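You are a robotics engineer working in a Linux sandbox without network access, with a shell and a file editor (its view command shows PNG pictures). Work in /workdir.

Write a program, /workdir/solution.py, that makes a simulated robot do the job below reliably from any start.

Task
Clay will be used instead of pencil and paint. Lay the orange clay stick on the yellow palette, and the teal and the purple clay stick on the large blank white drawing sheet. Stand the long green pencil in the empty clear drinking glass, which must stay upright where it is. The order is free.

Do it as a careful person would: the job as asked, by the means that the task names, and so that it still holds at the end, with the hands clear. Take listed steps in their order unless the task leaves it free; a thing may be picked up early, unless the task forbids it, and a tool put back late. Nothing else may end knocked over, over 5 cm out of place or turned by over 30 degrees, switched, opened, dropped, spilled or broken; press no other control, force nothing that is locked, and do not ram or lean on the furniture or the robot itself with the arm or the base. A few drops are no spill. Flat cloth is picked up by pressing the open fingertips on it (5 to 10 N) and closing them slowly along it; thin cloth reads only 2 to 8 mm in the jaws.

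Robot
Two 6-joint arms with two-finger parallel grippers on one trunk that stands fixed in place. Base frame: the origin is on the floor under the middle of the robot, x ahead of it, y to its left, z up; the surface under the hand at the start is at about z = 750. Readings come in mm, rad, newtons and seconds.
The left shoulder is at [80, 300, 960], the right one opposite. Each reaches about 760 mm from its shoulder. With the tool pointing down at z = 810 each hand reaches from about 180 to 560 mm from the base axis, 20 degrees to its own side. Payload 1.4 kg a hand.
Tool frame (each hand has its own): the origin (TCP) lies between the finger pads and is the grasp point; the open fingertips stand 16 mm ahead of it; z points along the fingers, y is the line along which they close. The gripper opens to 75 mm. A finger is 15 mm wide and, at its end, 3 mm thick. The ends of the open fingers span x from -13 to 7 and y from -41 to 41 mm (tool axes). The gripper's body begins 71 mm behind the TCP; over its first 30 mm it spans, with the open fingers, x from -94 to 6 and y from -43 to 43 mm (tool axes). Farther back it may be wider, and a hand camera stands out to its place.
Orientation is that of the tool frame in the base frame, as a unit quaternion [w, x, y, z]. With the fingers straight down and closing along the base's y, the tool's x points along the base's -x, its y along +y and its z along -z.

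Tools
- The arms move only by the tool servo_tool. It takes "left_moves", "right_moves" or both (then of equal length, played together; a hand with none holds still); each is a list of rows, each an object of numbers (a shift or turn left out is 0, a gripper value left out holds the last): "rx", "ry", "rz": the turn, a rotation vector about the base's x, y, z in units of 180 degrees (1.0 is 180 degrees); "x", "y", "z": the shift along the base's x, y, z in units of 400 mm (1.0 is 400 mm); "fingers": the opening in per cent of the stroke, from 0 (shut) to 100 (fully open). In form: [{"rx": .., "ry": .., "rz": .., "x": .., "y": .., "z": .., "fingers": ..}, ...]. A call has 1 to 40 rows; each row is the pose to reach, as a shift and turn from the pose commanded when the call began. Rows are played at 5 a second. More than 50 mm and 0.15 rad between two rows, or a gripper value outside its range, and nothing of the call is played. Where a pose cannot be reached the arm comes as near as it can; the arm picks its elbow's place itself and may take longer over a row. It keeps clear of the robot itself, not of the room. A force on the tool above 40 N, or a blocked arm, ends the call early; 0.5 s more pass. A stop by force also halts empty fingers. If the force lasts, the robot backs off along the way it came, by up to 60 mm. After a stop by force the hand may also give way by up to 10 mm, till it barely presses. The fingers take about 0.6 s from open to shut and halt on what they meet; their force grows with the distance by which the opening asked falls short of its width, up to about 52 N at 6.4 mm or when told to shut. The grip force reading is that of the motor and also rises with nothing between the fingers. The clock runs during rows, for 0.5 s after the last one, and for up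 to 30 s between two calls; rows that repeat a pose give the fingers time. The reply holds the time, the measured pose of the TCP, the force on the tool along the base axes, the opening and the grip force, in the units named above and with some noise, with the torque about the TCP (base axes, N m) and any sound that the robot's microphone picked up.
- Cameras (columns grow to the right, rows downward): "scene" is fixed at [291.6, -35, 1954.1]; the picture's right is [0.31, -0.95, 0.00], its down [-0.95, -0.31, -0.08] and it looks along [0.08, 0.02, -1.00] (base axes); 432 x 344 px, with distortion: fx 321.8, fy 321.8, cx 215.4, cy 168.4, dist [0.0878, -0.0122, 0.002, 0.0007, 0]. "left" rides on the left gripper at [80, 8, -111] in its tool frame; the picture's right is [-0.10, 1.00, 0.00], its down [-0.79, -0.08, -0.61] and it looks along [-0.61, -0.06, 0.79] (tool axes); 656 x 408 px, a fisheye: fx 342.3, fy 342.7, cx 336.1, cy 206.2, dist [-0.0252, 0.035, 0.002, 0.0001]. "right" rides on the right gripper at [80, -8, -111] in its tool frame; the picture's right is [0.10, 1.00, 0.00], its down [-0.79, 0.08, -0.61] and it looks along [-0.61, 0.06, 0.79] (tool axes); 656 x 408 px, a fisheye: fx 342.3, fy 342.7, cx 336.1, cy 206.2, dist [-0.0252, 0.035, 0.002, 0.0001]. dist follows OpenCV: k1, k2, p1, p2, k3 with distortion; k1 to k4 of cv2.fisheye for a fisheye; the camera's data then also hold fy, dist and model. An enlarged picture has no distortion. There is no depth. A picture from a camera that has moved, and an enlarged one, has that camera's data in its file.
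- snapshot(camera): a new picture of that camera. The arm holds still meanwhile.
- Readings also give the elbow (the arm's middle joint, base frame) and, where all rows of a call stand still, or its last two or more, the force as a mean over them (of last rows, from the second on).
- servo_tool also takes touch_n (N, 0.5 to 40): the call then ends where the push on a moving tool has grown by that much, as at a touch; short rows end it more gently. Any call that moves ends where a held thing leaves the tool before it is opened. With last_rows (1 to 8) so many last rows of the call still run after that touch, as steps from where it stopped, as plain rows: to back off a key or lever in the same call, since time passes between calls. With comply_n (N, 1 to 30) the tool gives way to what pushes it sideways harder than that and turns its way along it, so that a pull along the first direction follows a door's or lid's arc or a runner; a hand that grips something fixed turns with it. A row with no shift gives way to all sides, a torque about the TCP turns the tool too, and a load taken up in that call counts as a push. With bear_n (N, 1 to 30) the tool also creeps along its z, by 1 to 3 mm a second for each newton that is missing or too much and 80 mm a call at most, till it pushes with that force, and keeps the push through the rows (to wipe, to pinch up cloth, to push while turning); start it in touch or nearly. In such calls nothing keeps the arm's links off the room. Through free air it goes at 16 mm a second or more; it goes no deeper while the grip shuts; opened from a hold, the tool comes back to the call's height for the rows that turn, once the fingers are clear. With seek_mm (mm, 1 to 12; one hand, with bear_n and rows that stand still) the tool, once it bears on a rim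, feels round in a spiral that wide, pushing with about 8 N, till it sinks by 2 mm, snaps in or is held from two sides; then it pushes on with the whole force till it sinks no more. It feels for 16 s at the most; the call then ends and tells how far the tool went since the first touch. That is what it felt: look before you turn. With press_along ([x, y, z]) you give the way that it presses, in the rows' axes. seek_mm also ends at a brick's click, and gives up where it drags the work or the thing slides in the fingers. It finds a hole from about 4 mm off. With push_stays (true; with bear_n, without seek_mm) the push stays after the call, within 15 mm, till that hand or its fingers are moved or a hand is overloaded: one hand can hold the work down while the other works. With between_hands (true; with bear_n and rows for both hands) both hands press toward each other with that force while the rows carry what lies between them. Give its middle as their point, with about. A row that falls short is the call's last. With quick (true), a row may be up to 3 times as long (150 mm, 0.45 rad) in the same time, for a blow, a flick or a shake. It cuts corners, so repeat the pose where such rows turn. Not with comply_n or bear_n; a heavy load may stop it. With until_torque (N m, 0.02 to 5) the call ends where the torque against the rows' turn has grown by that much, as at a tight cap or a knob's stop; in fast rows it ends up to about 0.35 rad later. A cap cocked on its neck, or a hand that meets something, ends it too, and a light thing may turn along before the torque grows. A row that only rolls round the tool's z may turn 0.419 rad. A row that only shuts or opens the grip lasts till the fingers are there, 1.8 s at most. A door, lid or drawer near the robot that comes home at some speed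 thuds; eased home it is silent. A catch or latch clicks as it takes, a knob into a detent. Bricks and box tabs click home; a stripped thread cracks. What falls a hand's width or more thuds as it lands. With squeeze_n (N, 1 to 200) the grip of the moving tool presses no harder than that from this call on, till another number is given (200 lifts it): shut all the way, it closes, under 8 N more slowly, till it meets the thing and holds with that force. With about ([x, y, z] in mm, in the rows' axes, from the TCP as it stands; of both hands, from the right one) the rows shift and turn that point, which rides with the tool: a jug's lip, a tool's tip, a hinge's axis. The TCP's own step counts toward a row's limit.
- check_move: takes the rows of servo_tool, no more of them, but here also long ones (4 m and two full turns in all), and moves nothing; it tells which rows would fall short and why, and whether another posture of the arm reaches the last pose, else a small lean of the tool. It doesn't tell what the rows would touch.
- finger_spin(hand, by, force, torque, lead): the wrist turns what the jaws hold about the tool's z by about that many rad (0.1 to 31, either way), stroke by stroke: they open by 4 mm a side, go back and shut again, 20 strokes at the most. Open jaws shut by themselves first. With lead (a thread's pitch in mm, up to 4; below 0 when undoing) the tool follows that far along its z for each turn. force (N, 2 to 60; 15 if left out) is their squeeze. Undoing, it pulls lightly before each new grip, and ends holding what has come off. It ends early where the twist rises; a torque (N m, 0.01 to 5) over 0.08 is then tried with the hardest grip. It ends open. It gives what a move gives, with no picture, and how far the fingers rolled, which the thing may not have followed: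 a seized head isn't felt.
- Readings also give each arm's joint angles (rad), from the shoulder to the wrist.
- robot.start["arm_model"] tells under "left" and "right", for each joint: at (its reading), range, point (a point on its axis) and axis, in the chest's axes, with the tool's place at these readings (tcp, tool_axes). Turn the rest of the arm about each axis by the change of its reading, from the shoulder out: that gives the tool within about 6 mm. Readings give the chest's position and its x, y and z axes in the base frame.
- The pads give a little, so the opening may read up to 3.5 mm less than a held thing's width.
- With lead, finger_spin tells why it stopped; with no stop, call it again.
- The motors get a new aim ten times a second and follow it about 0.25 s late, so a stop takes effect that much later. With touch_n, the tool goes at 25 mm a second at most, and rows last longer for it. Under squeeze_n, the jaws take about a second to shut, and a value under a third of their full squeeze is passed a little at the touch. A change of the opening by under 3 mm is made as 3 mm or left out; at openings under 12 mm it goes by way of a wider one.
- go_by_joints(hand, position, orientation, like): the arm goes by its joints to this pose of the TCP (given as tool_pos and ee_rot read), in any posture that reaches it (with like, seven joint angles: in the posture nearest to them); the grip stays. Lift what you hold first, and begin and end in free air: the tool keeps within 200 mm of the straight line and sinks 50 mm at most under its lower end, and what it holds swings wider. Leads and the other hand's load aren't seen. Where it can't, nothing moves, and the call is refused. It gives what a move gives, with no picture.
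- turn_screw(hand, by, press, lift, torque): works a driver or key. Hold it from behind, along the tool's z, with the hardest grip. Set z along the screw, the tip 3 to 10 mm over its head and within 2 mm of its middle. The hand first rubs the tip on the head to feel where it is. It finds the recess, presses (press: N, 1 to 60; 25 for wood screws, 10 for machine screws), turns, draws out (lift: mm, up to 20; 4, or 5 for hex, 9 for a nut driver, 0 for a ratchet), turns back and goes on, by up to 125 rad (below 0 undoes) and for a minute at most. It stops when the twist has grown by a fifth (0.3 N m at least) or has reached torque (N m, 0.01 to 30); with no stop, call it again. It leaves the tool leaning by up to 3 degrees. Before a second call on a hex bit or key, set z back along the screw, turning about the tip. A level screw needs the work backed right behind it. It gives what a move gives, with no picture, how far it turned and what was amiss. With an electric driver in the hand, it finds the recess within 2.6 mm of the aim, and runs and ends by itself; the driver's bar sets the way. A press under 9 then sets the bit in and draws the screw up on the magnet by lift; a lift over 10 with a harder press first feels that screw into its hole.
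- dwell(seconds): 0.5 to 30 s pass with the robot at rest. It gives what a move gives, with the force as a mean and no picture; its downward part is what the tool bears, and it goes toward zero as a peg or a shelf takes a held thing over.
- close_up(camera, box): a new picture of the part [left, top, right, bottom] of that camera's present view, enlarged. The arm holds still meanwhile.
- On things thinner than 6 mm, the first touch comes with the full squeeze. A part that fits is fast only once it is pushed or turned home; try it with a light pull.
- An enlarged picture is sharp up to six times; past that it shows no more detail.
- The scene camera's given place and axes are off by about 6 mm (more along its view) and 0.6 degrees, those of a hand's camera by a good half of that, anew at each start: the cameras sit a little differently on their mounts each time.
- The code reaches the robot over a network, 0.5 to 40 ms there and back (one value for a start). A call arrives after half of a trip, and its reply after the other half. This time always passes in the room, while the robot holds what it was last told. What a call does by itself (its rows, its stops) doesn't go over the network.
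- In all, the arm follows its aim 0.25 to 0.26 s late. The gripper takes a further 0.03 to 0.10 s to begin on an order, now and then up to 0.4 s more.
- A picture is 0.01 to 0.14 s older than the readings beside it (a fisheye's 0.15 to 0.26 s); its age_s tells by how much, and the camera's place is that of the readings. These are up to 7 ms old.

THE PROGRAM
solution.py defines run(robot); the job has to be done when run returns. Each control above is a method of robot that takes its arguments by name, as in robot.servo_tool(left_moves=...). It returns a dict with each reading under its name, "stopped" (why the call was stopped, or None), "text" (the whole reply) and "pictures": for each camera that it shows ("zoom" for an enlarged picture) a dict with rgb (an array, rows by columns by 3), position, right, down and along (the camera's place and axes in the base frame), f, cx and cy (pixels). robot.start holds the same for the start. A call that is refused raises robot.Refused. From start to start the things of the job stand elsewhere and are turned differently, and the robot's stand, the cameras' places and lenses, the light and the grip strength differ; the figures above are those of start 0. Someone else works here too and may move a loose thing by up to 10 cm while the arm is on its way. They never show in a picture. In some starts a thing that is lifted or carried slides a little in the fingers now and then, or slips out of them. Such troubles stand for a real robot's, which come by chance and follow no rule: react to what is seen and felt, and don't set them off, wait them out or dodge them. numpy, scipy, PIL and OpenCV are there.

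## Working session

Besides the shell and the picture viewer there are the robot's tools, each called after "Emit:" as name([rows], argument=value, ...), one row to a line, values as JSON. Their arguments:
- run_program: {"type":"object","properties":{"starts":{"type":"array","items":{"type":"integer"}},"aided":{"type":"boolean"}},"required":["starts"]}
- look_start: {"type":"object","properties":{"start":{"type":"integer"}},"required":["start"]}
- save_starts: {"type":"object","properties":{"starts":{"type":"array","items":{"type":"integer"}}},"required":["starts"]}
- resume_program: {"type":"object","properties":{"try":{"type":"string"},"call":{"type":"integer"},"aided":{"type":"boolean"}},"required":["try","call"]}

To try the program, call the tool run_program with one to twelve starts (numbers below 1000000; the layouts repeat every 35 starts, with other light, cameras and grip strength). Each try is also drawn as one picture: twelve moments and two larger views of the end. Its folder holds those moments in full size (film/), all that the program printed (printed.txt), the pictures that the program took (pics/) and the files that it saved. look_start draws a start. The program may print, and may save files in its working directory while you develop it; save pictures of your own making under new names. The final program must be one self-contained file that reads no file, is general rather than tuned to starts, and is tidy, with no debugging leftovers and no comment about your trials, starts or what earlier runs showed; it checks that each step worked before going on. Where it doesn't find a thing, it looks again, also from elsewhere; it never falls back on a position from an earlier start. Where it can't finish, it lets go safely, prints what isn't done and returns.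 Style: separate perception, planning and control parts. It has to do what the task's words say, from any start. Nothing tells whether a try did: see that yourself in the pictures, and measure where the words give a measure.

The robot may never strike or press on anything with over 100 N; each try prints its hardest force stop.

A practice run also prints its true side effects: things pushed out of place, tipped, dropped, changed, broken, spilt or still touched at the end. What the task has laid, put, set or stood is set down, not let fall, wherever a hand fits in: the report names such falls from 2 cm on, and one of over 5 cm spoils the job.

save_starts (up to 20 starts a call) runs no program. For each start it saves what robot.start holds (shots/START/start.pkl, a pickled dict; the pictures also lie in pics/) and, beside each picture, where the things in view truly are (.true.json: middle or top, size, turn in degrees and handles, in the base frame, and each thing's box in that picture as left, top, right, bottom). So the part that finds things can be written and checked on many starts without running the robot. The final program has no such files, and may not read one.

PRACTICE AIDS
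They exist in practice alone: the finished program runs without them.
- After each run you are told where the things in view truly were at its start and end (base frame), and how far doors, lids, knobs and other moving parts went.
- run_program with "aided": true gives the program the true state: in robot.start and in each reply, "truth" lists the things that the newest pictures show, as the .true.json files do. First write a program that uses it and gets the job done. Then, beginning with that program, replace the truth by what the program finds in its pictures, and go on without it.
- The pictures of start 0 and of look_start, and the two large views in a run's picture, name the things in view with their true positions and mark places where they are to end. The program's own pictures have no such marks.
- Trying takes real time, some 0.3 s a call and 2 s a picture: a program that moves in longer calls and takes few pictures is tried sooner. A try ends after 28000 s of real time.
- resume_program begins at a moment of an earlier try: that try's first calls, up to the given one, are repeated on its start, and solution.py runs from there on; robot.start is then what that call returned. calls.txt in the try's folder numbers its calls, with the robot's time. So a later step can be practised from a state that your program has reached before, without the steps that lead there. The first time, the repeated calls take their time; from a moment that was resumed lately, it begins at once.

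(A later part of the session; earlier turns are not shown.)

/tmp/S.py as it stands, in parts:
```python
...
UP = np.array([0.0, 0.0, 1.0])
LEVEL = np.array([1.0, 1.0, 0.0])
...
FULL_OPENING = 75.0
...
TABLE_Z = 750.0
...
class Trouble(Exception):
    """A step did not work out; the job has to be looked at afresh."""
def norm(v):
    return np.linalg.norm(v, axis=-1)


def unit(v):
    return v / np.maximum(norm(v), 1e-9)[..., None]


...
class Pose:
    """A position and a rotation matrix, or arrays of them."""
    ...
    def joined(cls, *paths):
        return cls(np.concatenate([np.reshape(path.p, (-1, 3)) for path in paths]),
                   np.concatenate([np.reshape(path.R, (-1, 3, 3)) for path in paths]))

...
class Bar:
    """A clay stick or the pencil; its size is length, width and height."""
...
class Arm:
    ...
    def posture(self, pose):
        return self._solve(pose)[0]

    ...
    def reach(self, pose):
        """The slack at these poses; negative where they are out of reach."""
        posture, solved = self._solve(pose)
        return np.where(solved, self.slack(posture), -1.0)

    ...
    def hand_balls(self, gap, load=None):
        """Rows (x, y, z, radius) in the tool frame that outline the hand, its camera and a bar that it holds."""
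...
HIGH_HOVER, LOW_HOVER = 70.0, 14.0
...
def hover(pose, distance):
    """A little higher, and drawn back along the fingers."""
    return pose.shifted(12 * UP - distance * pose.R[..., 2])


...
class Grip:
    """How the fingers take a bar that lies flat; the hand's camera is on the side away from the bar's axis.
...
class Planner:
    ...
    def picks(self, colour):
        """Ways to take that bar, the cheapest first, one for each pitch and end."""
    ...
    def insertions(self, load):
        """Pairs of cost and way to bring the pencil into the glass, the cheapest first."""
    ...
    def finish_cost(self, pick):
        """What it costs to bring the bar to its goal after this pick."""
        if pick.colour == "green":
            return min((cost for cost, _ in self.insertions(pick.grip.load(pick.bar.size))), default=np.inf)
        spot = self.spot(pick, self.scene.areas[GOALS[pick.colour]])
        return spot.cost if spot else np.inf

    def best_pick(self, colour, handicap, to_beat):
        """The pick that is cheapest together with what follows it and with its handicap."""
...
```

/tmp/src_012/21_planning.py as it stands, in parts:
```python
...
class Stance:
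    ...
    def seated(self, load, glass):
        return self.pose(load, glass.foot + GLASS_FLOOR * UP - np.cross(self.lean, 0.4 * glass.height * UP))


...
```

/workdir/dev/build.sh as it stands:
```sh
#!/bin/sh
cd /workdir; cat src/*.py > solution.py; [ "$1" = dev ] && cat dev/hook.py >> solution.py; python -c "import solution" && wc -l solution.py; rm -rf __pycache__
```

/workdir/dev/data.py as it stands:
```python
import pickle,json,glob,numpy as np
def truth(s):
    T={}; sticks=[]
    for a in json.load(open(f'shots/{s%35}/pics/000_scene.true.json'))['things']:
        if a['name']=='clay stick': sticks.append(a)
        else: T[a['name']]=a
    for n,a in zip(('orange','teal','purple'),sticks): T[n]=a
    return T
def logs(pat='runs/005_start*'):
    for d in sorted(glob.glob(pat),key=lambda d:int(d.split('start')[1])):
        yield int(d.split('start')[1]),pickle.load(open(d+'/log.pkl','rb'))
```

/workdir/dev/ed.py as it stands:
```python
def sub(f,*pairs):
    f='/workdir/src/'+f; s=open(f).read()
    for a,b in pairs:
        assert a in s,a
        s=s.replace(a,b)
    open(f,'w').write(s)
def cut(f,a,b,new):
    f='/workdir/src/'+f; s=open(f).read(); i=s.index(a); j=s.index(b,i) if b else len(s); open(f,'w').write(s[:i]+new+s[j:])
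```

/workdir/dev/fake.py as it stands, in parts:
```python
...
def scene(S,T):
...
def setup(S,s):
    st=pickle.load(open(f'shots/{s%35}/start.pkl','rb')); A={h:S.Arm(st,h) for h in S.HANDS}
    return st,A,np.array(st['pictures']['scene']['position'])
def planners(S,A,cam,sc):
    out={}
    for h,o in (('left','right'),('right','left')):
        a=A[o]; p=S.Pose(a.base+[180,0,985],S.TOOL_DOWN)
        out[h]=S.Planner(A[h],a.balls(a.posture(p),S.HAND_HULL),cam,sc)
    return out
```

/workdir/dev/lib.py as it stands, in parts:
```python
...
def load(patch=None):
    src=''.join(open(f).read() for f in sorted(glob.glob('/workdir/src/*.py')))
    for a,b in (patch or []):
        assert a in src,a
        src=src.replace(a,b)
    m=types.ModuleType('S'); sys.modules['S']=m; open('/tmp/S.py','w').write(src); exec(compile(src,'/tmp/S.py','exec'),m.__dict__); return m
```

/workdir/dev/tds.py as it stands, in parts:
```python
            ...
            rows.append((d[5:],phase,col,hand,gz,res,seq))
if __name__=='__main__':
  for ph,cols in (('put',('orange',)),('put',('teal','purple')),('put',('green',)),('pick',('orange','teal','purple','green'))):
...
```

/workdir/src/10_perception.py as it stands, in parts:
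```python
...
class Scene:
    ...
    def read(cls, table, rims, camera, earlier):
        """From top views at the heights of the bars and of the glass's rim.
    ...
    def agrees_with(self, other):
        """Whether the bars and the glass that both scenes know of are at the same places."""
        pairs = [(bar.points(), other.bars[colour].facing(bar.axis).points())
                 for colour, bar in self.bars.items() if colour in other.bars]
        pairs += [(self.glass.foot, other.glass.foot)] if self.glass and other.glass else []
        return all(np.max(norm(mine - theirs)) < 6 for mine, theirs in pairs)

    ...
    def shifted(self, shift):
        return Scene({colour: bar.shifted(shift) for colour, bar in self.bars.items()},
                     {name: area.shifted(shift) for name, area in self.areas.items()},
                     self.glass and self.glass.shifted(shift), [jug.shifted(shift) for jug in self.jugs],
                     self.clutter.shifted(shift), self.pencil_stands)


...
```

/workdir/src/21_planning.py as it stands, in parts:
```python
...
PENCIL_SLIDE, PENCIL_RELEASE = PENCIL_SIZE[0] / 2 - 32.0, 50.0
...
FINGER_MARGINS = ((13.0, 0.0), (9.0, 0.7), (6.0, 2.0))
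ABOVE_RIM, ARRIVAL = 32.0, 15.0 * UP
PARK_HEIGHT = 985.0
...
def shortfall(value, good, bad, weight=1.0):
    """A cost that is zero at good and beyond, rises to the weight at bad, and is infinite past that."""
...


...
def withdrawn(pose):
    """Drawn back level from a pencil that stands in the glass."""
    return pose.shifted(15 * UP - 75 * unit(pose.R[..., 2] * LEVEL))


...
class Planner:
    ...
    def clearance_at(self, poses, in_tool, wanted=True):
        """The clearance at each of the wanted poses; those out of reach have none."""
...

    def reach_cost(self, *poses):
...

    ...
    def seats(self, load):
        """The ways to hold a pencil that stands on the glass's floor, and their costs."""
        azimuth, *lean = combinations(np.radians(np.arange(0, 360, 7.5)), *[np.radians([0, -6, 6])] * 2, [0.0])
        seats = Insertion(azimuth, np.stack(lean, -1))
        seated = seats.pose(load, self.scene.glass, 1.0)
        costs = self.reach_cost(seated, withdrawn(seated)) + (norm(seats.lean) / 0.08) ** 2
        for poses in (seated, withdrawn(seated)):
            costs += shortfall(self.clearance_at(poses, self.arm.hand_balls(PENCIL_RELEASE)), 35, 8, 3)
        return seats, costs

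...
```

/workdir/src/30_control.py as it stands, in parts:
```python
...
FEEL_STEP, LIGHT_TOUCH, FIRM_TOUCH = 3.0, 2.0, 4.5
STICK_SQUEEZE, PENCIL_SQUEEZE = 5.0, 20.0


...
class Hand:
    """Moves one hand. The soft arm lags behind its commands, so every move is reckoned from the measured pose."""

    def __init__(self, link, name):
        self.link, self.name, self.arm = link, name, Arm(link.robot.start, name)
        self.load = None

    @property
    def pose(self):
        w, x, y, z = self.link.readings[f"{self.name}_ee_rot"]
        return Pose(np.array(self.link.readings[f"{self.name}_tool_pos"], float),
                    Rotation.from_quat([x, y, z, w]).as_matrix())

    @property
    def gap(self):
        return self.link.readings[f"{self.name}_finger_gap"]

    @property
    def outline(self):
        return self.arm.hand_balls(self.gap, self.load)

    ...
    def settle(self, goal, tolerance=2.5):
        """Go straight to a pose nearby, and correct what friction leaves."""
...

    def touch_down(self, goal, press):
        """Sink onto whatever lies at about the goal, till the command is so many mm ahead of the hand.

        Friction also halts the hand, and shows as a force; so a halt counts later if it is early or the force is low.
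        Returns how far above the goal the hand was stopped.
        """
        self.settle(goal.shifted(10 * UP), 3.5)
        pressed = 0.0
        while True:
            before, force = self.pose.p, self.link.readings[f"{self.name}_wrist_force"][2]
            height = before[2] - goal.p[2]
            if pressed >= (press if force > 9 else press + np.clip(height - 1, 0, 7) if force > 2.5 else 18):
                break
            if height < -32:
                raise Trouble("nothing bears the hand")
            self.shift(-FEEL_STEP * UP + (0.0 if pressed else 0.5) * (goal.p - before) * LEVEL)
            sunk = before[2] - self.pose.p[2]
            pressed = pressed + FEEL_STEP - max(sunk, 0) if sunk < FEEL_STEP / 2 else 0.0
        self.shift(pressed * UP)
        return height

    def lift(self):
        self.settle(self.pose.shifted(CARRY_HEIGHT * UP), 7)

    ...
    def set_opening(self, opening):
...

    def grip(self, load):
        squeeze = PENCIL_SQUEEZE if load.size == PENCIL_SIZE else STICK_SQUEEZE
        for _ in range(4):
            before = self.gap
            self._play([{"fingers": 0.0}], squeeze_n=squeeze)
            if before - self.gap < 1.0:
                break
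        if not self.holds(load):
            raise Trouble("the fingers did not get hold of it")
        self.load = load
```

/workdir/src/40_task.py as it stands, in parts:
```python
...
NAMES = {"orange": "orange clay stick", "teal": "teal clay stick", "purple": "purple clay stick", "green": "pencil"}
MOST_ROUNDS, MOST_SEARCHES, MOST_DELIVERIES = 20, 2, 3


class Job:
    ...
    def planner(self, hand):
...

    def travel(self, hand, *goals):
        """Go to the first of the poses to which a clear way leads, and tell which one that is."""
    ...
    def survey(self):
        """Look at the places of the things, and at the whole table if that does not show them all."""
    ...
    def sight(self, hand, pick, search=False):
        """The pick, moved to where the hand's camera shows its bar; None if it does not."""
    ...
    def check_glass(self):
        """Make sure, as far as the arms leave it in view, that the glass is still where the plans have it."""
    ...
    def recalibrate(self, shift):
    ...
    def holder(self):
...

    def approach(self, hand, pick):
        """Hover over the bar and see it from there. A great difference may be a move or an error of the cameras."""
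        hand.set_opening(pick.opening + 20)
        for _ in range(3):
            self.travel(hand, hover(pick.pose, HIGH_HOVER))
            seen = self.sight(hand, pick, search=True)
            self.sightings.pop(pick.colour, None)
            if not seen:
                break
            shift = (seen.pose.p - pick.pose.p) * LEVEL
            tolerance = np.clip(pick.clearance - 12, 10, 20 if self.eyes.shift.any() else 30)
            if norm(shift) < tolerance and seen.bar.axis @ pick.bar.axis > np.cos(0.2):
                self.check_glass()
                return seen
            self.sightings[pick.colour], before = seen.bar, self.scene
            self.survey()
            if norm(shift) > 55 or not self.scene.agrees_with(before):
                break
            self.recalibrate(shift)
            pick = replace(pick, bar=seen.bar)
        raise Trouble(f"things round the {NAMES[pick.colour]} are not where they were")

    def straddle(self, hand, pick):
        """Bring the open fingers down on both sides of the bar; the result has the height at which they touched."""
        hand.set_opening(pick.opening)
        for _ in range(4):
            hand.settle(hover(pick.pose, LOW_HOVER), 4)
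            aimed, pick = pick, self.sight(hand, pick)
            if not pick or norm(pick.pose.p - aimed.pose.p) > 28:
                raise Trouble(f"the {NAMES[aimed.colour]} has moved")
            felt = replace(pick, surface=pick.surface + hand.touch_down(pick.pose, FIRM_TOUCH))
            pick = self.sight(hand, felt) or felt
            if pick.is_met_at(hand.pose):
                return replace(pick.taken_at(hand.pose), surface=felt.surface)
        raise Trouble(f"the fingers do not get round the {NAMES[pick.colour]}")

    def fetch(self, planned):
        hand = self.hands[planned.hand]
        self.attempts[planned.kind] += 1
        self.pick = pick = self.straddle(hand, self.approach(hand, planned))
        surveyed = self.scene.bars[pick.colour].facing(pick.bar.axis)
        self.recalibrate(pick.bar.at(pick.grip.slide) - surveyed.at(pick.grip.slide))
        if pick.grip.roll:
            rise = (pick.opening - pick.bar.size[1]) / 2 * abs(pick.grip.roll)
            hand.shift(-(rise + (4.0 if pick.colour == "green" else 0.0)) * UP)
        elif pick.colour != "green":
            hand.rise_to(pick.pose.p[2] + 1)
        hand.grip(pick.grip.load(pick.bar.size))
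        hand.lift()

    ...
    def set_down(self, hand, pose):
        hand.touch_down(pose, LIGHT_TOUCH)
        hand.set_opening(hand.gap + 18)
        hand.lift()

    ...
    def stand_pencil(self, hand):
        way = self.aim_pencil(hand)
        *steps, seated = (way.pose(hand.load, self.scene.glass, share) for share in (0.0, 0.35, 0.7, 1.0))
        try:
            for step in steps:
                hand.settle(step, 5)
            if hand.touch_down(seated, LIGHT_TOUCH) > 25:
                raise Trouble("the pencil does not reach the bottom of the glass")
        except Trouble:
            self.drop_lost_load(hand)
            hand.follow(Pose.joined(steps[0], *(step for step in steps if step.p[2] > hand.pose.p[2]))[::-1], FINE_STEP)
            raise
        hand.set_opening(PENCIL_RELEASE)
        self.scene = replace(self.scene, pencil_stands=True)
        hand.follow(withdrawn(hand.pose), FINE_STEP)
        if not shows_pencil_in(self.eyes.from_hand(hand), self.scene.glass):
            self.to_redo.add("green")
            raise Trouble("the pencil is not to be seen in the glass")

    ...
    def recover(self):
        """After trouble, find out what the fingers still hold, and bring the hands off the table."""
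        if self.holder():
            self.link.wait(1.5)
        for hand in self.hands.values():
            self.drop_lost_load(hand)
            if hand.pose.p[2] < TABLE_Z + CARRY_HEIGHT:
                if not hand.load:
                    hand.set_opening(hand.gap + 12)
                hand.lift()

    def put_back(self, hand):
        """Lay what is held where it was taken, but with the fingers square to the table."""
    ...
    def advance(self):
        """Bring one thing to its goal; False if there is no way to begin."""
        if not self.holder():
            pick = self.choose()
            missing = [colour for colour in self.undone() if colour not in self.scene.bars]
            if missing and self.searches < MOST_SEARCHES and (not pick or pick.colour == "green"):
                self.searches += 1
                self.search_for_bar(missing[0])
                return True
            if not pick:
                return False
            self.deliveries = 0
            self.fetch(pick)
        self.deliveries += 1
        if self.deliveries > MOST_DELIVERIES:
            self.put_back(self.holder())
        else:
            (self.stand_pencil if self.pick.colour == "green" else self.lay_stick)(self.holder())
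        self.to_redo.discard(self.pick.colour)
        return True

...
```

```bash
cd /workdir && cp -r src /tmp/src_013 && python - <<'E'
import sys; sys.path.insert(0,'dev')
from ed import *
cut('30_control.py','    def touch_down(','    def lift(','''    def touch_down(self, goal, press, deepest):
        """Sink onto whatever lies at about the goal, till the command is so many mm ahead of the hand.

        Friction also halts the hand, and shows as a force; so a halt counts later if it is early or the force is low.
        Returns how far above the goal the hand was stopped; it goes no farther below it than the given depth.
        """
        self.settle(goal.shifted(10 * UP), 3.5)
        pressed = 0.0
        for _ in range(30):
            before, force = self.pose.p, self.upward_force
            height = before[2] - goal.p[2]
            early = np.clip(height - 1, 0, 7)
            if height < -deepest or pressed >= (min(press, early) if force > 5.5 else press + early if force > 2.5 else 18):
                break
            self.shift(-FEEL_STEP * UP + (0.0 if pressed else 0.5) * (goal.p - before) * LEVEL)
            sunk = max(before[2] - self.pose.p[2], 0)
            pressed = pressed + FEEL_STEP - sunk if sunk < FEEL_STEP / 2 and self.upward_force > 0.3 else 0.0
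        self.shift(pressed * UP)
        return height

''')
sub('30_control.py',('''    @property
    def outline(self):''','''    @property
    def upward_force(self):
        return self.link.readings[f"{self.name}_wrist_force"][2]

    @property
    def outline(self):'''),
('''    def grip(self, load):''','''    def release(self):
        """Open a little. Fingers that catch in a hollow on the way close halfway again, so as not to lift it."""
        before = self.gap
        self.set_opening(before + RELEASE)
        if self.gap < min(before + RELEASE, FULL_OPENING) - 3:
            self.set_opening((before + self.gap) / 2)

    def grip(self, load):'''),
('STICK_SQUEEZE, PENCIL_SQUEEZE = 5.0, 20.0','STICK_SQUEEZE, PENCIL_SQUEEZE = 5.0, 20.0\nRELEASE = 15.0'))
sub('40_task.py',
('''    def straddle(self, hand, pick):
        """Bring the open fingers down on both sides of the bar; the result has the height at which they touched."""''',
'''    def straddle(self, hand, pick, deepest):
        """Bring the open fingers down on both sides of the bar; the result has the height at which they touched."""'''),
('hand.touch_down(pick.pose, FIRM_TOUCH))','hand.touch_down(pick.pose, FIRM_TOUCH, deepest))'),
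('''        self.pick = pick = self.straddle(hand, self.approach(hand, planned))
''','''        deepest = DEEPEST_ON_TABLE if planned.surface == TABLE_Z else DEEPEST_OVER_HOLLOWS
        self.pick = pick = self.straddle(hand, self.approach(hand, planned), deepest)
'''),
('''        hand.touch_down(pose, LIGHT_TOUCH)
        hand.set_opening(hand.gap + 18)
''','''        hand.touch_down(pose, LIGHT_TOUCH, DEEPEST_OVER_HOLLOWS)
        hand.release()
'''),
('if hand.touch_down(seated, LIGHT_TOUCH) > 25:','if hand.touch_down(seated, LIGHT_TOUCH, DEEPEST_IN_GLASS) > 25:'),
('''                    hand.set_opening(hand.gap + 12)
''','''                    hand.release()
'''),
('MOST_ROUNDS, MOST_SEARCHES, MOST_DELIVERIES = 20, 2, 3\n','''MOST_ROUNDS, MOST_SEARCHES, MOST_DELIVERIES = 24, 2, 3
# How far below its expected height a hand feels for a surface.
DEEPEST_ON_TABLE, DEEPEST_OVER_HOLLOWS, DEEPEST_IN_GLASS = 25.0, 3.0, 18.0
'''))
cut('40_task.py','    def approach(','    def straddle(','''    def approach(self, hand, pick):
        """Hover over the bar and see it from there. A great difference may be a move or an error of either camera."""
        hand.set_opening(pick.opening + 20)
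        for attempt in range(4):
            self.travel(hand, hover(pick.pose, HIGH_HOVER))
            seen = self.sight(hand, pick, search=True)
            self.sightings.pop(pick.colour, None)
            if not seen:
                break
            shift = (seen.pose.p - pick.pose.p) * LEVEL
            tolerance = np.clip(pick.clearance - 12, 10, 20 if self.eyes.shift.any() else 30)
            if norm(shift) < tolerance and seen.bar.axis @ pick.bar.axis > np.cos(0.2):
                self.check_glass()
                return seen
            if attempt == 0 or norm(shift) > 30:
                self.sightings[pick.colour], before = seen.bar, self.scene
                self.survey()
                if norm(shift) > 65 or not self.scene.agrees_with(before):
                    break
            self.recalibrate(0.65 * shift)
            pick = replace(pick, bar=seen.bar.shifted(-0.35 * shift))
        raise Trouble(f"things round the {NAMES[pick.colour]} are not where they were")

''')
sub('40_task.py',('''        if self.deliveries > MOST_DELIVERIES:
            self.put_back(self.holder())
''','''        if self.deliveries > MOST_DELIVERIES or self.planner(self.holder()).finish_cost(self.pick) == np.inf:
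            self.attempts[self.pick.kind] += 1
            self.put_back(self.holder())
'''))
E
cat > dev/t_rob.py <<'E'
import sys,time; sys.path.insert(0,'dev')
import lib,fake,numpy as np
from data import truth
from multiprocessing import Pool
S=lib.load()
def one(s):
    st,A,cam=fake.setup(S,s); t0=time.time()
    sc=fake.scene(S,truth(s)); sc=S.replace(sc,bars={'green':sc.bars['green']}); P=fake.planners(S,A,cam,sc); best=None
    for h in S.HANDS: best=P[h].best_pick('green',lambda p:0,best.cost if best else np.inf) or best
    t=time.time()-t0; g=best.grip; o=[]
    out=S.unit((sc.glass.foot-P[best.hand].arm.base)*S.LEVEL); side=np.cross(S.UP,out)
    for sh in (0*out,20*out,35*out,-20*out,20*side,-20*side):
        Q=fake.planners(S,A,cam,sc.shifted(sh))[best.hand]
        o.append(max(Q.finish_cost(S.replace(best,grip=S.replace(g,slide=g.slide+d))) for d in (-6,6)))
    w=P[best.hand].insertions(g.load(best.bar.size))[0][1]
    return f"{s:2} {best.hand[0]} {best.cost:4.1f} c{best.clearance:2.0f} p{np.degrees(g.pitch):.0f} r{np.degrees(g.roll):.0f} s{g.slide:.0f} lean{np.degrees(S.norm(w.lean)):.0f}".ljust(42)+' '.join(f'{v:3.0f}' for v in o)+f'  {t:.1f}'
if __name__=='__main__': print('\n'.join(Pool(2).map(one,eval(sys.argv[1]))))
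E
dev/build.sh dev; cat dev/lib.py | head -20; time python dev/t_rob.py "range(35)"
```

```text
1836 solution.py
import glob,types,sys
def load(patch=None):
    src=''.join(open(f).read() for f in sorted(glob.glob('/workdir/src/*.py')))
    for a,b in (patch or []):
        assert a in src,a
        src=src.replace(a,b)
    m=types.ModuleType('S'); sys.modules['S']=m; open('/tmp/S.py','w').write(src); exec(compile(src,'/tmp/S.py','exec'),m.__dict__); return m
 0 r 12.8 c25 p40 r0 s-62 lean0             7   7   7   6   6   7  2.8
 1 l 21.3 c16 p12 r0 s-62 lean6           inf inf inf  16 inf  13  0.9
 2 r  5.4 c46 p-12 r-7 s62 lean0            2   2   2   2   2   2  1.0
 3 l  5.5 c84 p0 r7 s62 lean0               2   2   3   2   2   2  2.6
 4 l  5.7 c62 p0 r7 s62 lean0               1   1   2   1   1   1  2.0
 5 r 12.2 c34 p40 r-7 s-62 lean0            5   5   6   5   5   6  1.2
 6 r 18.6 c16 p40 r-7 s-62 lean6            5   6   6   5   5   5  1.0
 7 r  7.8 c72 p40 r0 s-62 lean6             8  10 inf   8  10   8  2.4
 8 r  5.1 c84 p32 r0 s-62 lean0             5   6   6   5   6   6  3.6
 9 l  7.4 c56 p0 r7 s62 lean0               2   2   2   2   2   2  1.4
10 r  6.1 c46 p32 r0 s-62 lean6             5   7   7   4   6   4  2.4
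11 l  6.3 c65 p-12 r7 s62 lean0             2   2   3   2   2   2  1.0
12 r  5.0 c72 p0 r0 s62 lean0               4   3   2   4   4   4  2.9
13 l  8.4 c65 p-12 r7 s62 lean0             3   4   5   3   3   3  1.4
14 r  0.9 c75 p-12 r0 s62 lean0             2   2   2   2   2   2  1.7
15 l  5.3 c76 p0 r7 s62 lean0               2   2   2   2   2   2  2.3
16 l  5.9 c53 p0 r-7 s62 lean0              2   2   2   2   2   2  2.7
17 r  7.4 c90 p40 r0 s-62 lean0             7  10  11   7   7   7  1.8
18 r  8.1 c34 p-24 r0 s62 lean0             2   2   2   2   2   2  0.5
19 r  8.0 c94 p40 r0 s-62 lean6             7   8   9   7   6   7  1.5
20 r  8.4 c69 p32 r0 s-62 lean8             8  13 inf   7  10   9  1.5
21 r  1.6 c71 p-12 r0 s62 lean0             2   2   2   3   2   3  2.4
22 l  2.9 c66 p32 r0 s-62 lean0             3   3   3   3   3   4  0.7
23 r  9.9 c28 p40 r0 s-62 lean0             6   5   6   6   6   7  0.5
24 l  1.7 c72 p-12 r0 s62 lean0             3   3   3   3   2   3  1.8
25 l  6.1 c82 p0 r7 s62 lean0               3   3   3   3   3   3  3.3
26 r 16.5 c29 p40 r-7 s-62 lean8            8   8   8   7   6   8  1.1
27 r  5.7 c97 p40 r0 s-62 lean0             5   5   6   4   5   6  2.0
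28 l  6.5 c68 p-12 r-7 s62 lean0            2   2   4   2   2   2  1.7
29 r  5.9 c35 p40 r0 s-62 lean0             3   3   3   3   3   3  1.2
30 r  3.9 c77 p0 r0 s62 lean6               4   4   3   4   4   4  3.3
31 r 11.4 c30 p40 r-7 s-62 lean0            5   5   5   4   5   4  1.3
32 r  4.1 c88 p-24 r0 s62 lean0             2   2   2   2   2   2  1.7
33 l  5.0 c65 p-24 r0 s62 lean0             4   4   6   4   4   4  1.2
34 l  4.0 c55 p32 r0 s-62 lean0             4   4   4   4   4   4  1.3
real	1m31.349s
user	2m32.524s
sys	0m5.128s
```

```bash
cd /workdir && python - <<'E'
import sys; sys.path.insert(0,'dev')
from ed import *
sub('21_planning.py',('*[np.radians([0, -6, 6])] * 2, [0.0])','*[SEAT_LEANS] * 2, [0.0])'),
('''        costs = self.reach_cost(seated, withdrawn(seated)) + (norm(seats.lean) / 0.08) ** 2
        for poses in (seated, withdrawn(seated)):
            costs += shortfall(self.clearance_at(poses, self.arm.hand_balls(PENCIL_RELEASE)), 35, 8, 3)
''','''        costs = self.reach_cost(seated, withdrawn(seated)) + shortfall(-norm(seats.lean), 0.0, -0.23, 8)
        for poses in (seated, withdrawn(seated)):
            clearance = self.clearance_at(poses, self.arm.hand_balls(PENCIL_RELEASE), np.isfinite(costs))
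            costs += shortfall(clearance, 35, 8, 3)
'''),
('ABOVE_RIM, ARRIVAL','SEAT_LEANS = np.radians([0, -6, 6, -11, 11])\nABOVE_RIM, ARRIVAL'))
E
time python dev/t_rob.py "[1,7,20,13,17,26,6]"; python dev/t_pen.py "[1,13]"
```

```text
 1 l 21.2 c16 p12 r0 s-62 lean6           inf inf inf  16 inf  13  1.1
 7 r  7.8 c72 p40 r0 s-62 lean6             8  10  13   8  10   8  2.6
20 r  8.3 c69 p32 r0 s-62 lean8             8  12  15   7  10   9  1.5
13 l  8.4 c65 p-12 r7 s62 lean0             3   4   5   3   3   3  1.4
17 r  7.4 c90 p40 r0 s-62 lean0             7   9  11   7   7   7  1.9
26 r 16.4 c29 p40 r-7 s-62 lean8            8   8   8   7   6   8  1.2
 6 r 18.6 c16 p40 r-7 s-62 lean6            5   5   6   5   5   5  1.3
 1 l 21.2 c16 p12 r0 s-62 finf     l 13.8 c38 p12 r0 s-62 finf     l 14.0 c31 p12 r0 s-62 finf     l 15.0 c31 p12 r0 s-62 f13      1.4
13 l  8.4 c65 p-12 r7 s62 f3       l 11.9 c59 p-24 r7 s62 f6       l  9.3 c69 p-12 r7 s62 f3       r 15.1 c75 p32 r0 s-62 f15      1.7
real	0m15.317s
user	0m27.408s
sys	0m1.166s
```

```bash
cd /workdir && cat > /tmp/l1.py <<'E'
import sys,time; sys.path.insert(0,'dev')
import lib,fake,numpy as np
from data import truth
S=lib.load(); s=1
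st,A,cam=fake.setup(S,s)
sc=fake.scene(S,truth(s)); sc=S.replace(sc,bars={'green':sc.bars['green']}); P=fake.planners(S,A,cam,sc)
print(sc.glass,sc.bars,cam,sc.jugs)
for h in S.HANDS:
  print(h,A[h].base if isinstance(A,dict) else '')
  for p in P[h].picks('green')[:14]:
    g=p.grip; o=[]
    for d in (-6,0,6):
        load=S.replace(g,slide=g.slide+d).load(p.bar.size); seats,c=P[h].seats(load); ins=P[h].insertions(load)
        o.append(f"seat {c.min():.1f}/{np.isfinite(c).sum()} ins {ins[0][0] if ins else np.inf:.1f}/{len(ins)}")
    print(f"{p.cost:4.1f} c{p.clearance:2.0f} p{np.degrees(g.pitch):.0f} r{np.degrees(g.roll):.0f} s{g.slide:.0f}",' | '.join(o))
E
python /tmp/l1.py; grep -h "choose() = Pick(green\|find_end\| = Ins" runs/*start106/trace.txt runs/*start141/trace.txt runs/*start71/trace.txt| cut -c1-150
```

```text
Vessel(foot=array([509., 247., 750.]), radius=31.0, height=132.0, taper=0.04) {'green': Bar(centre=array([375., 179., 753.]), axis=array([0.99862953, 0.05233596, 0.        ]), size=(187.0, 8.0, 7.0))} [ 460.9  435.1 2258.7] []
left [ 60. 300.   0.]
 0.2 c44 p0 r0 s-62 seat inf/0 ins inf/0 | seat inf/0 ins inf/0 | seat inf/0 ins inf/0
 0.9 c43 p-12 r0 s-62 seat inf/0 ins inf/0 | seat inf/0 ins inf/0 | seat inf/0 ins inf/0
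 6.7 c22 p40 r0 s62 seat inf/0 ins inf/0 | seat inf/0 ins inf/0 | seat inf/0 ins inf/0
 8.3 c16 p12 r0 s-62 seat 5.9/10 ins 11.8/72 | seat 6.8/11 ins 12.9/76 | seat inf/0 ins inf/0
11.7 c40 p-24 r7 s-62 seat inf/0 ins inf/0 | seat inf/0 ins inf/0 | seat inf/0 ins inf/0
13.1 c 7 p32 r0 s62 seat inf/0 ins inf/0 | seat inf/0 ins inf/0 | seat inf/0 ins inf/0
24.0 c13 p22 r13 s62 seat inf/0 ins inf/0 | seat inf/0 ins inf/0 | seat inf/0 ins inf/0
28.1 c 8 p12 r13 s62 seat 12.4/8 ins 13.9/150 | seat 10.9/9 ins 12.0/186 | seat 9.6/10 ins 10.6/215
32.6 c 5 p0 r13 s62 seat 3.6/119 ins 4.3/206 | seat 2.6/125 ins 3.3/209 | seat 2.0/129 ins 2.6/220
right [  60. -300.    0.]
17.0 c47 p0 r13 s-62 seat inf/0 ins inf/0 | seat inf/0 ins inf/0 | seat inf/0 ins inf/0
21.9 c23 p32 r13 s62 seat inf/0 ins inf/0 | seat inf/0 ins inf/0 | seat 14.0/4 ins 16.1/78
22.6 c34 p40 r13 s62 seat inf/0 ins inf/0 | seat inf/0 ins inf/0 | seat inf/0 ins inf/0
27.1 c18 p12 r13 s-62 seat inf/0 ins inf/0 | seat inf/0 ins inf/0 | seat inf/0 ins inf/0
147 choose() = Pick(green,right,cost50.5,c24,Bar[369.9, 176.5, 755.0][-1.0, -0.07, -0.0],s62 p-12 r0 y0 m13 surf750.0)
174   find_end(Bar[506.8, 236.0, 1005.0][-0.0, 0.18, -0.98]) = [500.9, 246.8, 931.7]
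175   find_end(Bar[504.2, 234.9, 1004.9][-0.04, 0.16, -0.99]) = [500.9, 246.7, 931.4]
145 choose() = Pick(green,left,cost56.0,c16,Bar[375.1, 176.9, 755.0][1.0, 0.07, 0.0],s-62 p12 r0 y0 m13 surf750.0)
170    find_end(Bar[545.0, 262.4, 1000.9][-0.28, -0.1, -0.95]) = [529.9, 259.9, 929.8]
172    find_end(Bar[543.9, 263.3, 1004.7][-0.27, -0.09, -0.96]) = [524.7, 256.2, 933.3]
172   = Ins(az150 lean[-6.  6.] swing0 tilt[ 0. 10.])
```

```bash
cd /workdir && cat > /tmp/l1.py <<'E'
import sys,time; sys.path.insert(0,'dev')
import lib,fake,numpy as np
from data import truth
S=lib.load(); s=1
st,A,cam=fake.setup(S,s)
sc=fake.scene(S,truth(s)); sc=S.replace(sc,bars={'green':sc.bars['green']}); P=fake.planners(S,A,cam,sc)['left']
print(np.round(P.arm.limits,2), P.arm.shoulder)
np.set_printoptions(precision=2,suppress=True,linewidth=150)
for p,sl in ((0,-62),(12,-62),(12,-56),(22,-62)):
    load=S.Grip(sl,np.radians(p)).load(S.PENCIL_SIZE); seats,c=P.seats(load); seated=seats.pose(load,sc.glass,1.0)
    r1,r2=P.arm.reach(seated),P.arm.reach(S.withdrawn(seated)); B=P.arm.hand_balls(50)
    c1,c2=P.clearance_at(seated,B),P.clearance_at(S.withdrawn(seated),B)
    ok=(S.norm(seats.lean)<.23)
    print(p,sl,((r1>.05)&ok).sum(),((r2>.05)&(r1>.05)&ok).sum())
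    for i in np.argsort(-np.minimum(r1,r2)*ok)[:40:8]: print('  az',round(np.degrees(seats.azimuth[i])),np.degrees(seats.lean[i][:2]),f"{r1[i]:.2f} {r2[i]:.2f} c {c1[i]:.0f} {c2[i]:.0f}",P.arm.posture(seated[i]),seated.p[i])
E
python /tmp/l1.py; grep -l "not where they were\|has moved\|has changed\|not where it was" runs/*/printed.txt
```

```text
[[-3.02  2.58]
 [-3.11  0.49]
 [-0.21  2.81]
 [-2.87  0.21]
 [-1.54  1.54]
 [-2.06  2.06]] (20.000244620300013+960.1j)
0 -62 4 1
  az 150 [-11.   6.] 0.05 0.09 c 5 42 [-0.48 -0.78  1.48 -0.9   1.35  1.77] [514.21 257.18 916.44]
  az 98 [ 11. -11.] -0.82 -1.08 c 0 0 [-0.31 -0.38  2.2  -3.62  0.41 -2.88] [476.25 225.01 909.03]
  az 338 [ 11. -11.] -1.00 -1.00 c 0 0 [ 0.19  0.03  0.    1.1  -0.96 -0.26] [492.87 237.64 914.79]
  az 7 [-11. -11.] -1.59 -1.00 c 0 0 [ 0.31  0.15  0.47  1.8  -1.28  0.99] [487.01 279.75 909.03]
  az 262 [-11. -11.] -1.00 -1.00 c 0 0 [-0.1   0.06  0.    1.3   0.01  0.17] [500.52 266.24 914.35]
12 -62 56 29
  az 150 [-11.   6.] 0.26 0.28 c 12 44 [-0.48 -0.85  1.42 -0.68  1.14  1.68] [513.9  256.67 918.84]
  az 150 [-11.  -6.] 0.15 0.17 c 13 51 [-0.51 -0.88  1.59 -0.9   1.25  1.58] [490.57 256.53 917.43]
  az 22 [ 6. -6.] 0.13 0.10 c 12 -5 [ 0.28 -0.93  1.76 -1.31 -1.27 -1.93] [492.14 247.91 918.73]
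  az 142 [-11.   6.] 0.07 0.25 c 12 44 [-0.47 -0.97  1.67 -1.11  1.1   1.98] [512.42 257.65 918.81]
  az 158 [-11.  -6.] 0.18 0.02 c 14 49 [-0.51 -0.74  1.28 -0.37  1.22  1.21] [492.15 255.77 917.75]
12 -56 57 29
  az 150 [-11.   6.] 0.26 0.28 c 7 41 [-0.48 -0.83  1.42 -0.69  1.14  1.68] [513.27 255.52 912.99]
  az 150 [-11.  -6.] 0.15 0.17 c 8 47 [-0.51 -0.87  1.58 -0.91  1.25  1.58] [491.19 255.39 911.57]
  az 22 [ 6. 11.] 0.10 0.22 c 8 -26 [ 0.26 -0.84  1.49 -0.87 -1.18 -1.96] [524.04 248.53 912.33]
  az 15 [6. 6.] 0.17 0.08 c 7 -35 [ 0.27 -0.71  1.26 -0.46 -1.23 -1.56] [516.56 249.06 913.77]
  az 150 [ -6. -11.] 0.03 0.09 c 8 56 [-0.54 -0.8   1.57 -0.9   1.37  1.48] [482.18 246.13 909.96]
22 -62 118 70
  az 15 [11.  0.] 0.40 0.39 c 18 -15 [ 0.24 -0.9   1.39 -0.57 -1.   -1.61] [505.39 238.69 920.99]
  az 15 [6. 0.] 0.31 0.28 c 20 -30 [ 0.27 -0.85  1.36 -0.52 -1.09 -1.55] [505.39 248.58 921.92]
  az 22 [  6. -11.] 0.25 0.23 c 19 11 [ 0.29 -1.03  1.81 -1.21 -1.13 -1.81] [482.14 248.16 917.86]
  az 7 [11. -6.] 0.39 0.20 c 17 -21 [ 0.24 -0.82  1.27 -0.38 -1.01 -1.34] [495.33 239.12 919.98]
  az 142 [-6. -6.] 0.18 0.23 c 18 60 [-0.52 -1.02  1.78 -1.19  1.13  1.88] [488.7  247.73 919.89]
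runs/007_start10/printed.txt
runs/007_start21/printed.txt
runs/007_start22/printed.txt
runs/007_start34/printed.txt
runs/008_start45/printed.txt
runs/013_start112/printed.txt
runs/013_start118/printed.txt
```

```bash
cd /workdir && ls runs/013_start131; python - <<'E'
import sys,re,glob; sys.argv=['x','011']; sys.path.insert(0,'dev')
from tds import rows
for r in rows:
    if r[1]=='put' and r[2]=='green':
        T=open('runs/'+r[0]+'/trace.txt').read()
        p=re.findall(r'choose\(\) = Pick\(green,(\w+),.*?\] *,(s-?\d+ p-?\d+ r-?\d+)',T)[-1]
        m=re.findall(r'measure\(.*\n.*\n *\d+ +=  (Bar.*?\]\[.*?\])',T)
        print(r[0],p,r[5],'goal z',r[4],m[-1:] )
E
```

```text
calls.txt
film
film.png
log.pkl
pics
printed.txt
solution.py
trace.txt
011_start104 ('left', 's-62 p32 r0') = -5.8 goal z 918.9 ['Bar[-48.7, 1.7, 47.1][-0.84, 0.03, 0.53]']
011_start106 ('right', 's62 p-12 r0') = 8.1 goal z 913.3 ['Bar[57.4, 1.4, 24.8][0.99, 0.02, 0.17]']
011_start57 ('left', 's-62 p32 r0') = -15.8 goal z 922.9 ['Bar[-47.9, 3.8, 54.6][-0.78, 0.06, 0.62]']
011_start70 ('right', 's-62 p32 r-7') = -16.7 goal z 921.2 ['Bar[-49.9, -7.2, 48.7][-0.83, -0.12, 0.54]']
011_start72 ('right', 's62 p-24 r-7') = 0.8 goal z 914.7 ['Bar[50.4, 8.0, 39.2][0.91, 0.13, 0.39]']
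011_start76 ('right', 's-62 p32 r-7') = -7.2 goal z 917.4 ['Bar[-48.9, -3.3, 47.3][-0.84, -0.06, 0.54]']
011_start91 ('right', 's62 p-12 r0') = 11.5 goal z 915.1 ['Bar[56.0, 5.0, 31.3][0.96, 0.08, 0.27]']
011_start96 ('right', 's-62 p40 r-7') = -10.5 goal z 924.9 ['Bar[-49.1, -0.5, 57.4][-0.77, -0.01, 0.63]']
012_start101 ('right', 's-62 p32 r-7') = -6.3 goal z 917.2 ['Bar[-48.1, 2.4, 46.7][-0.84, 0.04, 0.53]']
012_start102 ('right', 's62 p-12 r0') = -15.3 goal z 910.6 ['Bar[52.6, 1.1, 28.8][0.97, 0.02, 0.25]']
012_start107 ('right', 's62 p-12 r-7') = 0.2 goal z 914.8 ['Bar[56.4, 5.9, 29.7][0.96, 0.1, 0.25]']
012_start139 ('left', 's-62 p32 r0') = -6.3 goal z 918.8 ['Bar[-48.7, -0.5, 47.0][-0.85, -0.01, 0.53]']
012_start84 ('right', 's62 p-12 r0') = -18.8 goal z 912.8 ['Bar[56.1, -3.6, 26.4][0.98, -0.06, 0.2]']
012_start86 ('left', 's62 p0 r-7') = 1.2 goal z 912.4 ['Bar[60.0, -1.5, 11.9][1.0, -0.02, -0.01]']
012_start89 ('right', 's-62 p32 r0') = -10.5 goal z 919.5 ['Bar[-49.2, -0.9, 49.6][-0.83, -0.02, 0.56]']
012_start92 ('left', 's-62 p22 r0') = -1.9 goal z 921.5 ['Bar[-57.9, -0.0, 40.0][-0.92, -0.0, 0.4]']
012_start93 ('right', 's-62 p40 r0') = -11.3 goal z 921.4 ['Bar[-42.4, 2.4, 57.0][-0.73, 0.04, 0.68]']
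013_start112 ('right', 's-62 p32 r0') = -8.3 goal z 920.0 ['Bar[-53.0, -1.8, 46.9][-0.87, -0.03, 0.5]']
013_start118 ('left', 's62 p-24 r7') = 13.9 goal z 915.5 ['Bar[52.8, -1.9, 38.1][0.93, -0.03, 0.36]']
013_start125 ('right', 's-62 p40 r0') = -11.9 goal z 924.4 ['Bar[-46.3, 2.9, 57.8][-0.75, 0.05, 0.66]']
013_start131 ('right', 's-62 p40 r-7') = -21.7 goal z 920.9 ['Bar[-44.6, -6.1, 55.4][-0.76, -0.1, 0.65]']
013_start136 ('right', 's-62 p40 r0') = -14.8 goal z 921.8 ['Bar[-41.9, 3.3, 56.5][-0.73, 0.06, 0.68]']
013_start137 ('right', 's62 p-24 r0') = -10.4 goal z 915.0 ['Bar[49.1, -0.1, 42.0][0.9, -0.0, 0.44]']
013_start141 ('left', 's-62 p12 r0') = -7.0 goal z 921.9 ['Bar[-63.5, 1.5, 30.8][-0.97, 0.02, 0.26]']
013_start79 ('left', 's62 p-12 r7') = -7.2 goal z 912.9 ['Bar[54.6, -0.2, 29.8][0.97, -0.0, 0.26]']
```

```bash
cd /workdir && diff -r /tmp/src_013 src | grep -c '^[<>]'; grep -n "SEAT_LEANS\|DEEPEST\|def release\|0.65 \* shift" src/*.py | cut -c1-170; python - <<'E'
import sys; sys.path.insert(0,'dev')
from ed import *
sub('21_planning.py',('''        for poses in (seated, withdrawn(seated)):
            clearance = self.clearance_at(poses, self.arm.hand_balls(PENCIL_RELEASE), np.isfinite(costs))
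            costs += shortfall(clearance, 35, 8, 3)
''','''        for poses, least in ((seated, 2), (withdrawn(seated), 8)):
            clearance = self.clearance_at(poses, self.arm.hand_balls(PENCIL_RELEASE), np.isfinite(costs))
            costs += shortfall(clearance, 35, least, 4)
'''))
sub('40_task.py',('''        try:
            for step in steps:
                hand.settle(step, 5)
            if hand.touch_down(seated, LIGHT_TOUCH, DEEPEST_IN_GLASS) > 25:
''','''        room, = self.planner(hand).clearance_at(Pose.joined(seated), hand.arm.hand_balls(PENCIL_RELEASE))
        try:
            for step in steps:
                hand.settle(step, 5)
            if hand.touch_down(seated, LIGHT_TOUCH, min(room - 5, DEEPEST_IN_GLASS)) > 25:
'''))
E
python dev/t_rob.py "[1,7,20,6]"; python dev/t_pen.py "[1]"
```

```text
76
src/21_planning.py:17:SEAT_LEANS = np.radians([0, -6, 6, -11, 11])
src/21_planning.py:243:        azimuth, *lean = combinations(np.radians(np.arange(0, 360, 7.5)), *[SEAT_LEANS] * 2, [0.0])
src/30_control.py:137:    def release(self):
src/40_task.py:8:DEEPEST_ON_TABLE, DEEPEST_OVER_HOLLOWS, DEEPEST_IN_GLASS = 25.0, 3.0, 18.0
src/40_task.py:168:            self.recalibrate(0.65 * shift)
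src/40_task.py:189:        deepest = DEEPEST_ON_TABLE if planned.surface == TABLE_Z else DEEPEST_OVER_HOLLOWS
src/40_task.py:204:        hand.touch_down(pose, LIGHT_TOUCH, DEEPEST_OVER_HOLLOWS)
src/40_task.py:255:            if hand.touch_down(seated, LIGHT_TOUCH, DEEPEST_IN_GLASS) > 25:
 1 l 21.0 c16 p12 r0 s-62 lean6            14  14  13  13  12  12  1.2
 7 r  8.0 c72 p40 r0 s-62 lean6             9  10  14   7  10   8  2.9
20 r  8.1 c69 p32 r0 s-62 lean8             8  12  14   6  10   9  1.8
 6 r 18.5 c16 p40 r-7 s-62 lean6            5   5   6   5   5   5  1.3
 1 l 21.0 c16 p12 r0 s-62 f14      l 13.5 c38 p12 r0 s-62 f14      l 13.7 c31 p12 r0 s-62 f12      l 14.8 c31 p12 r0 s-62 f13      1.5
```

```bash
cd /workdir && dev/build.sh dev && awk 'length>120{print FILENAME": "FNR": "length}' src/*.py
```

```text
1839 solution.py
src/21_planning.py: 201: 123
src/21_planning.py: 366: 122
src/30_control.py: 116: 124
```

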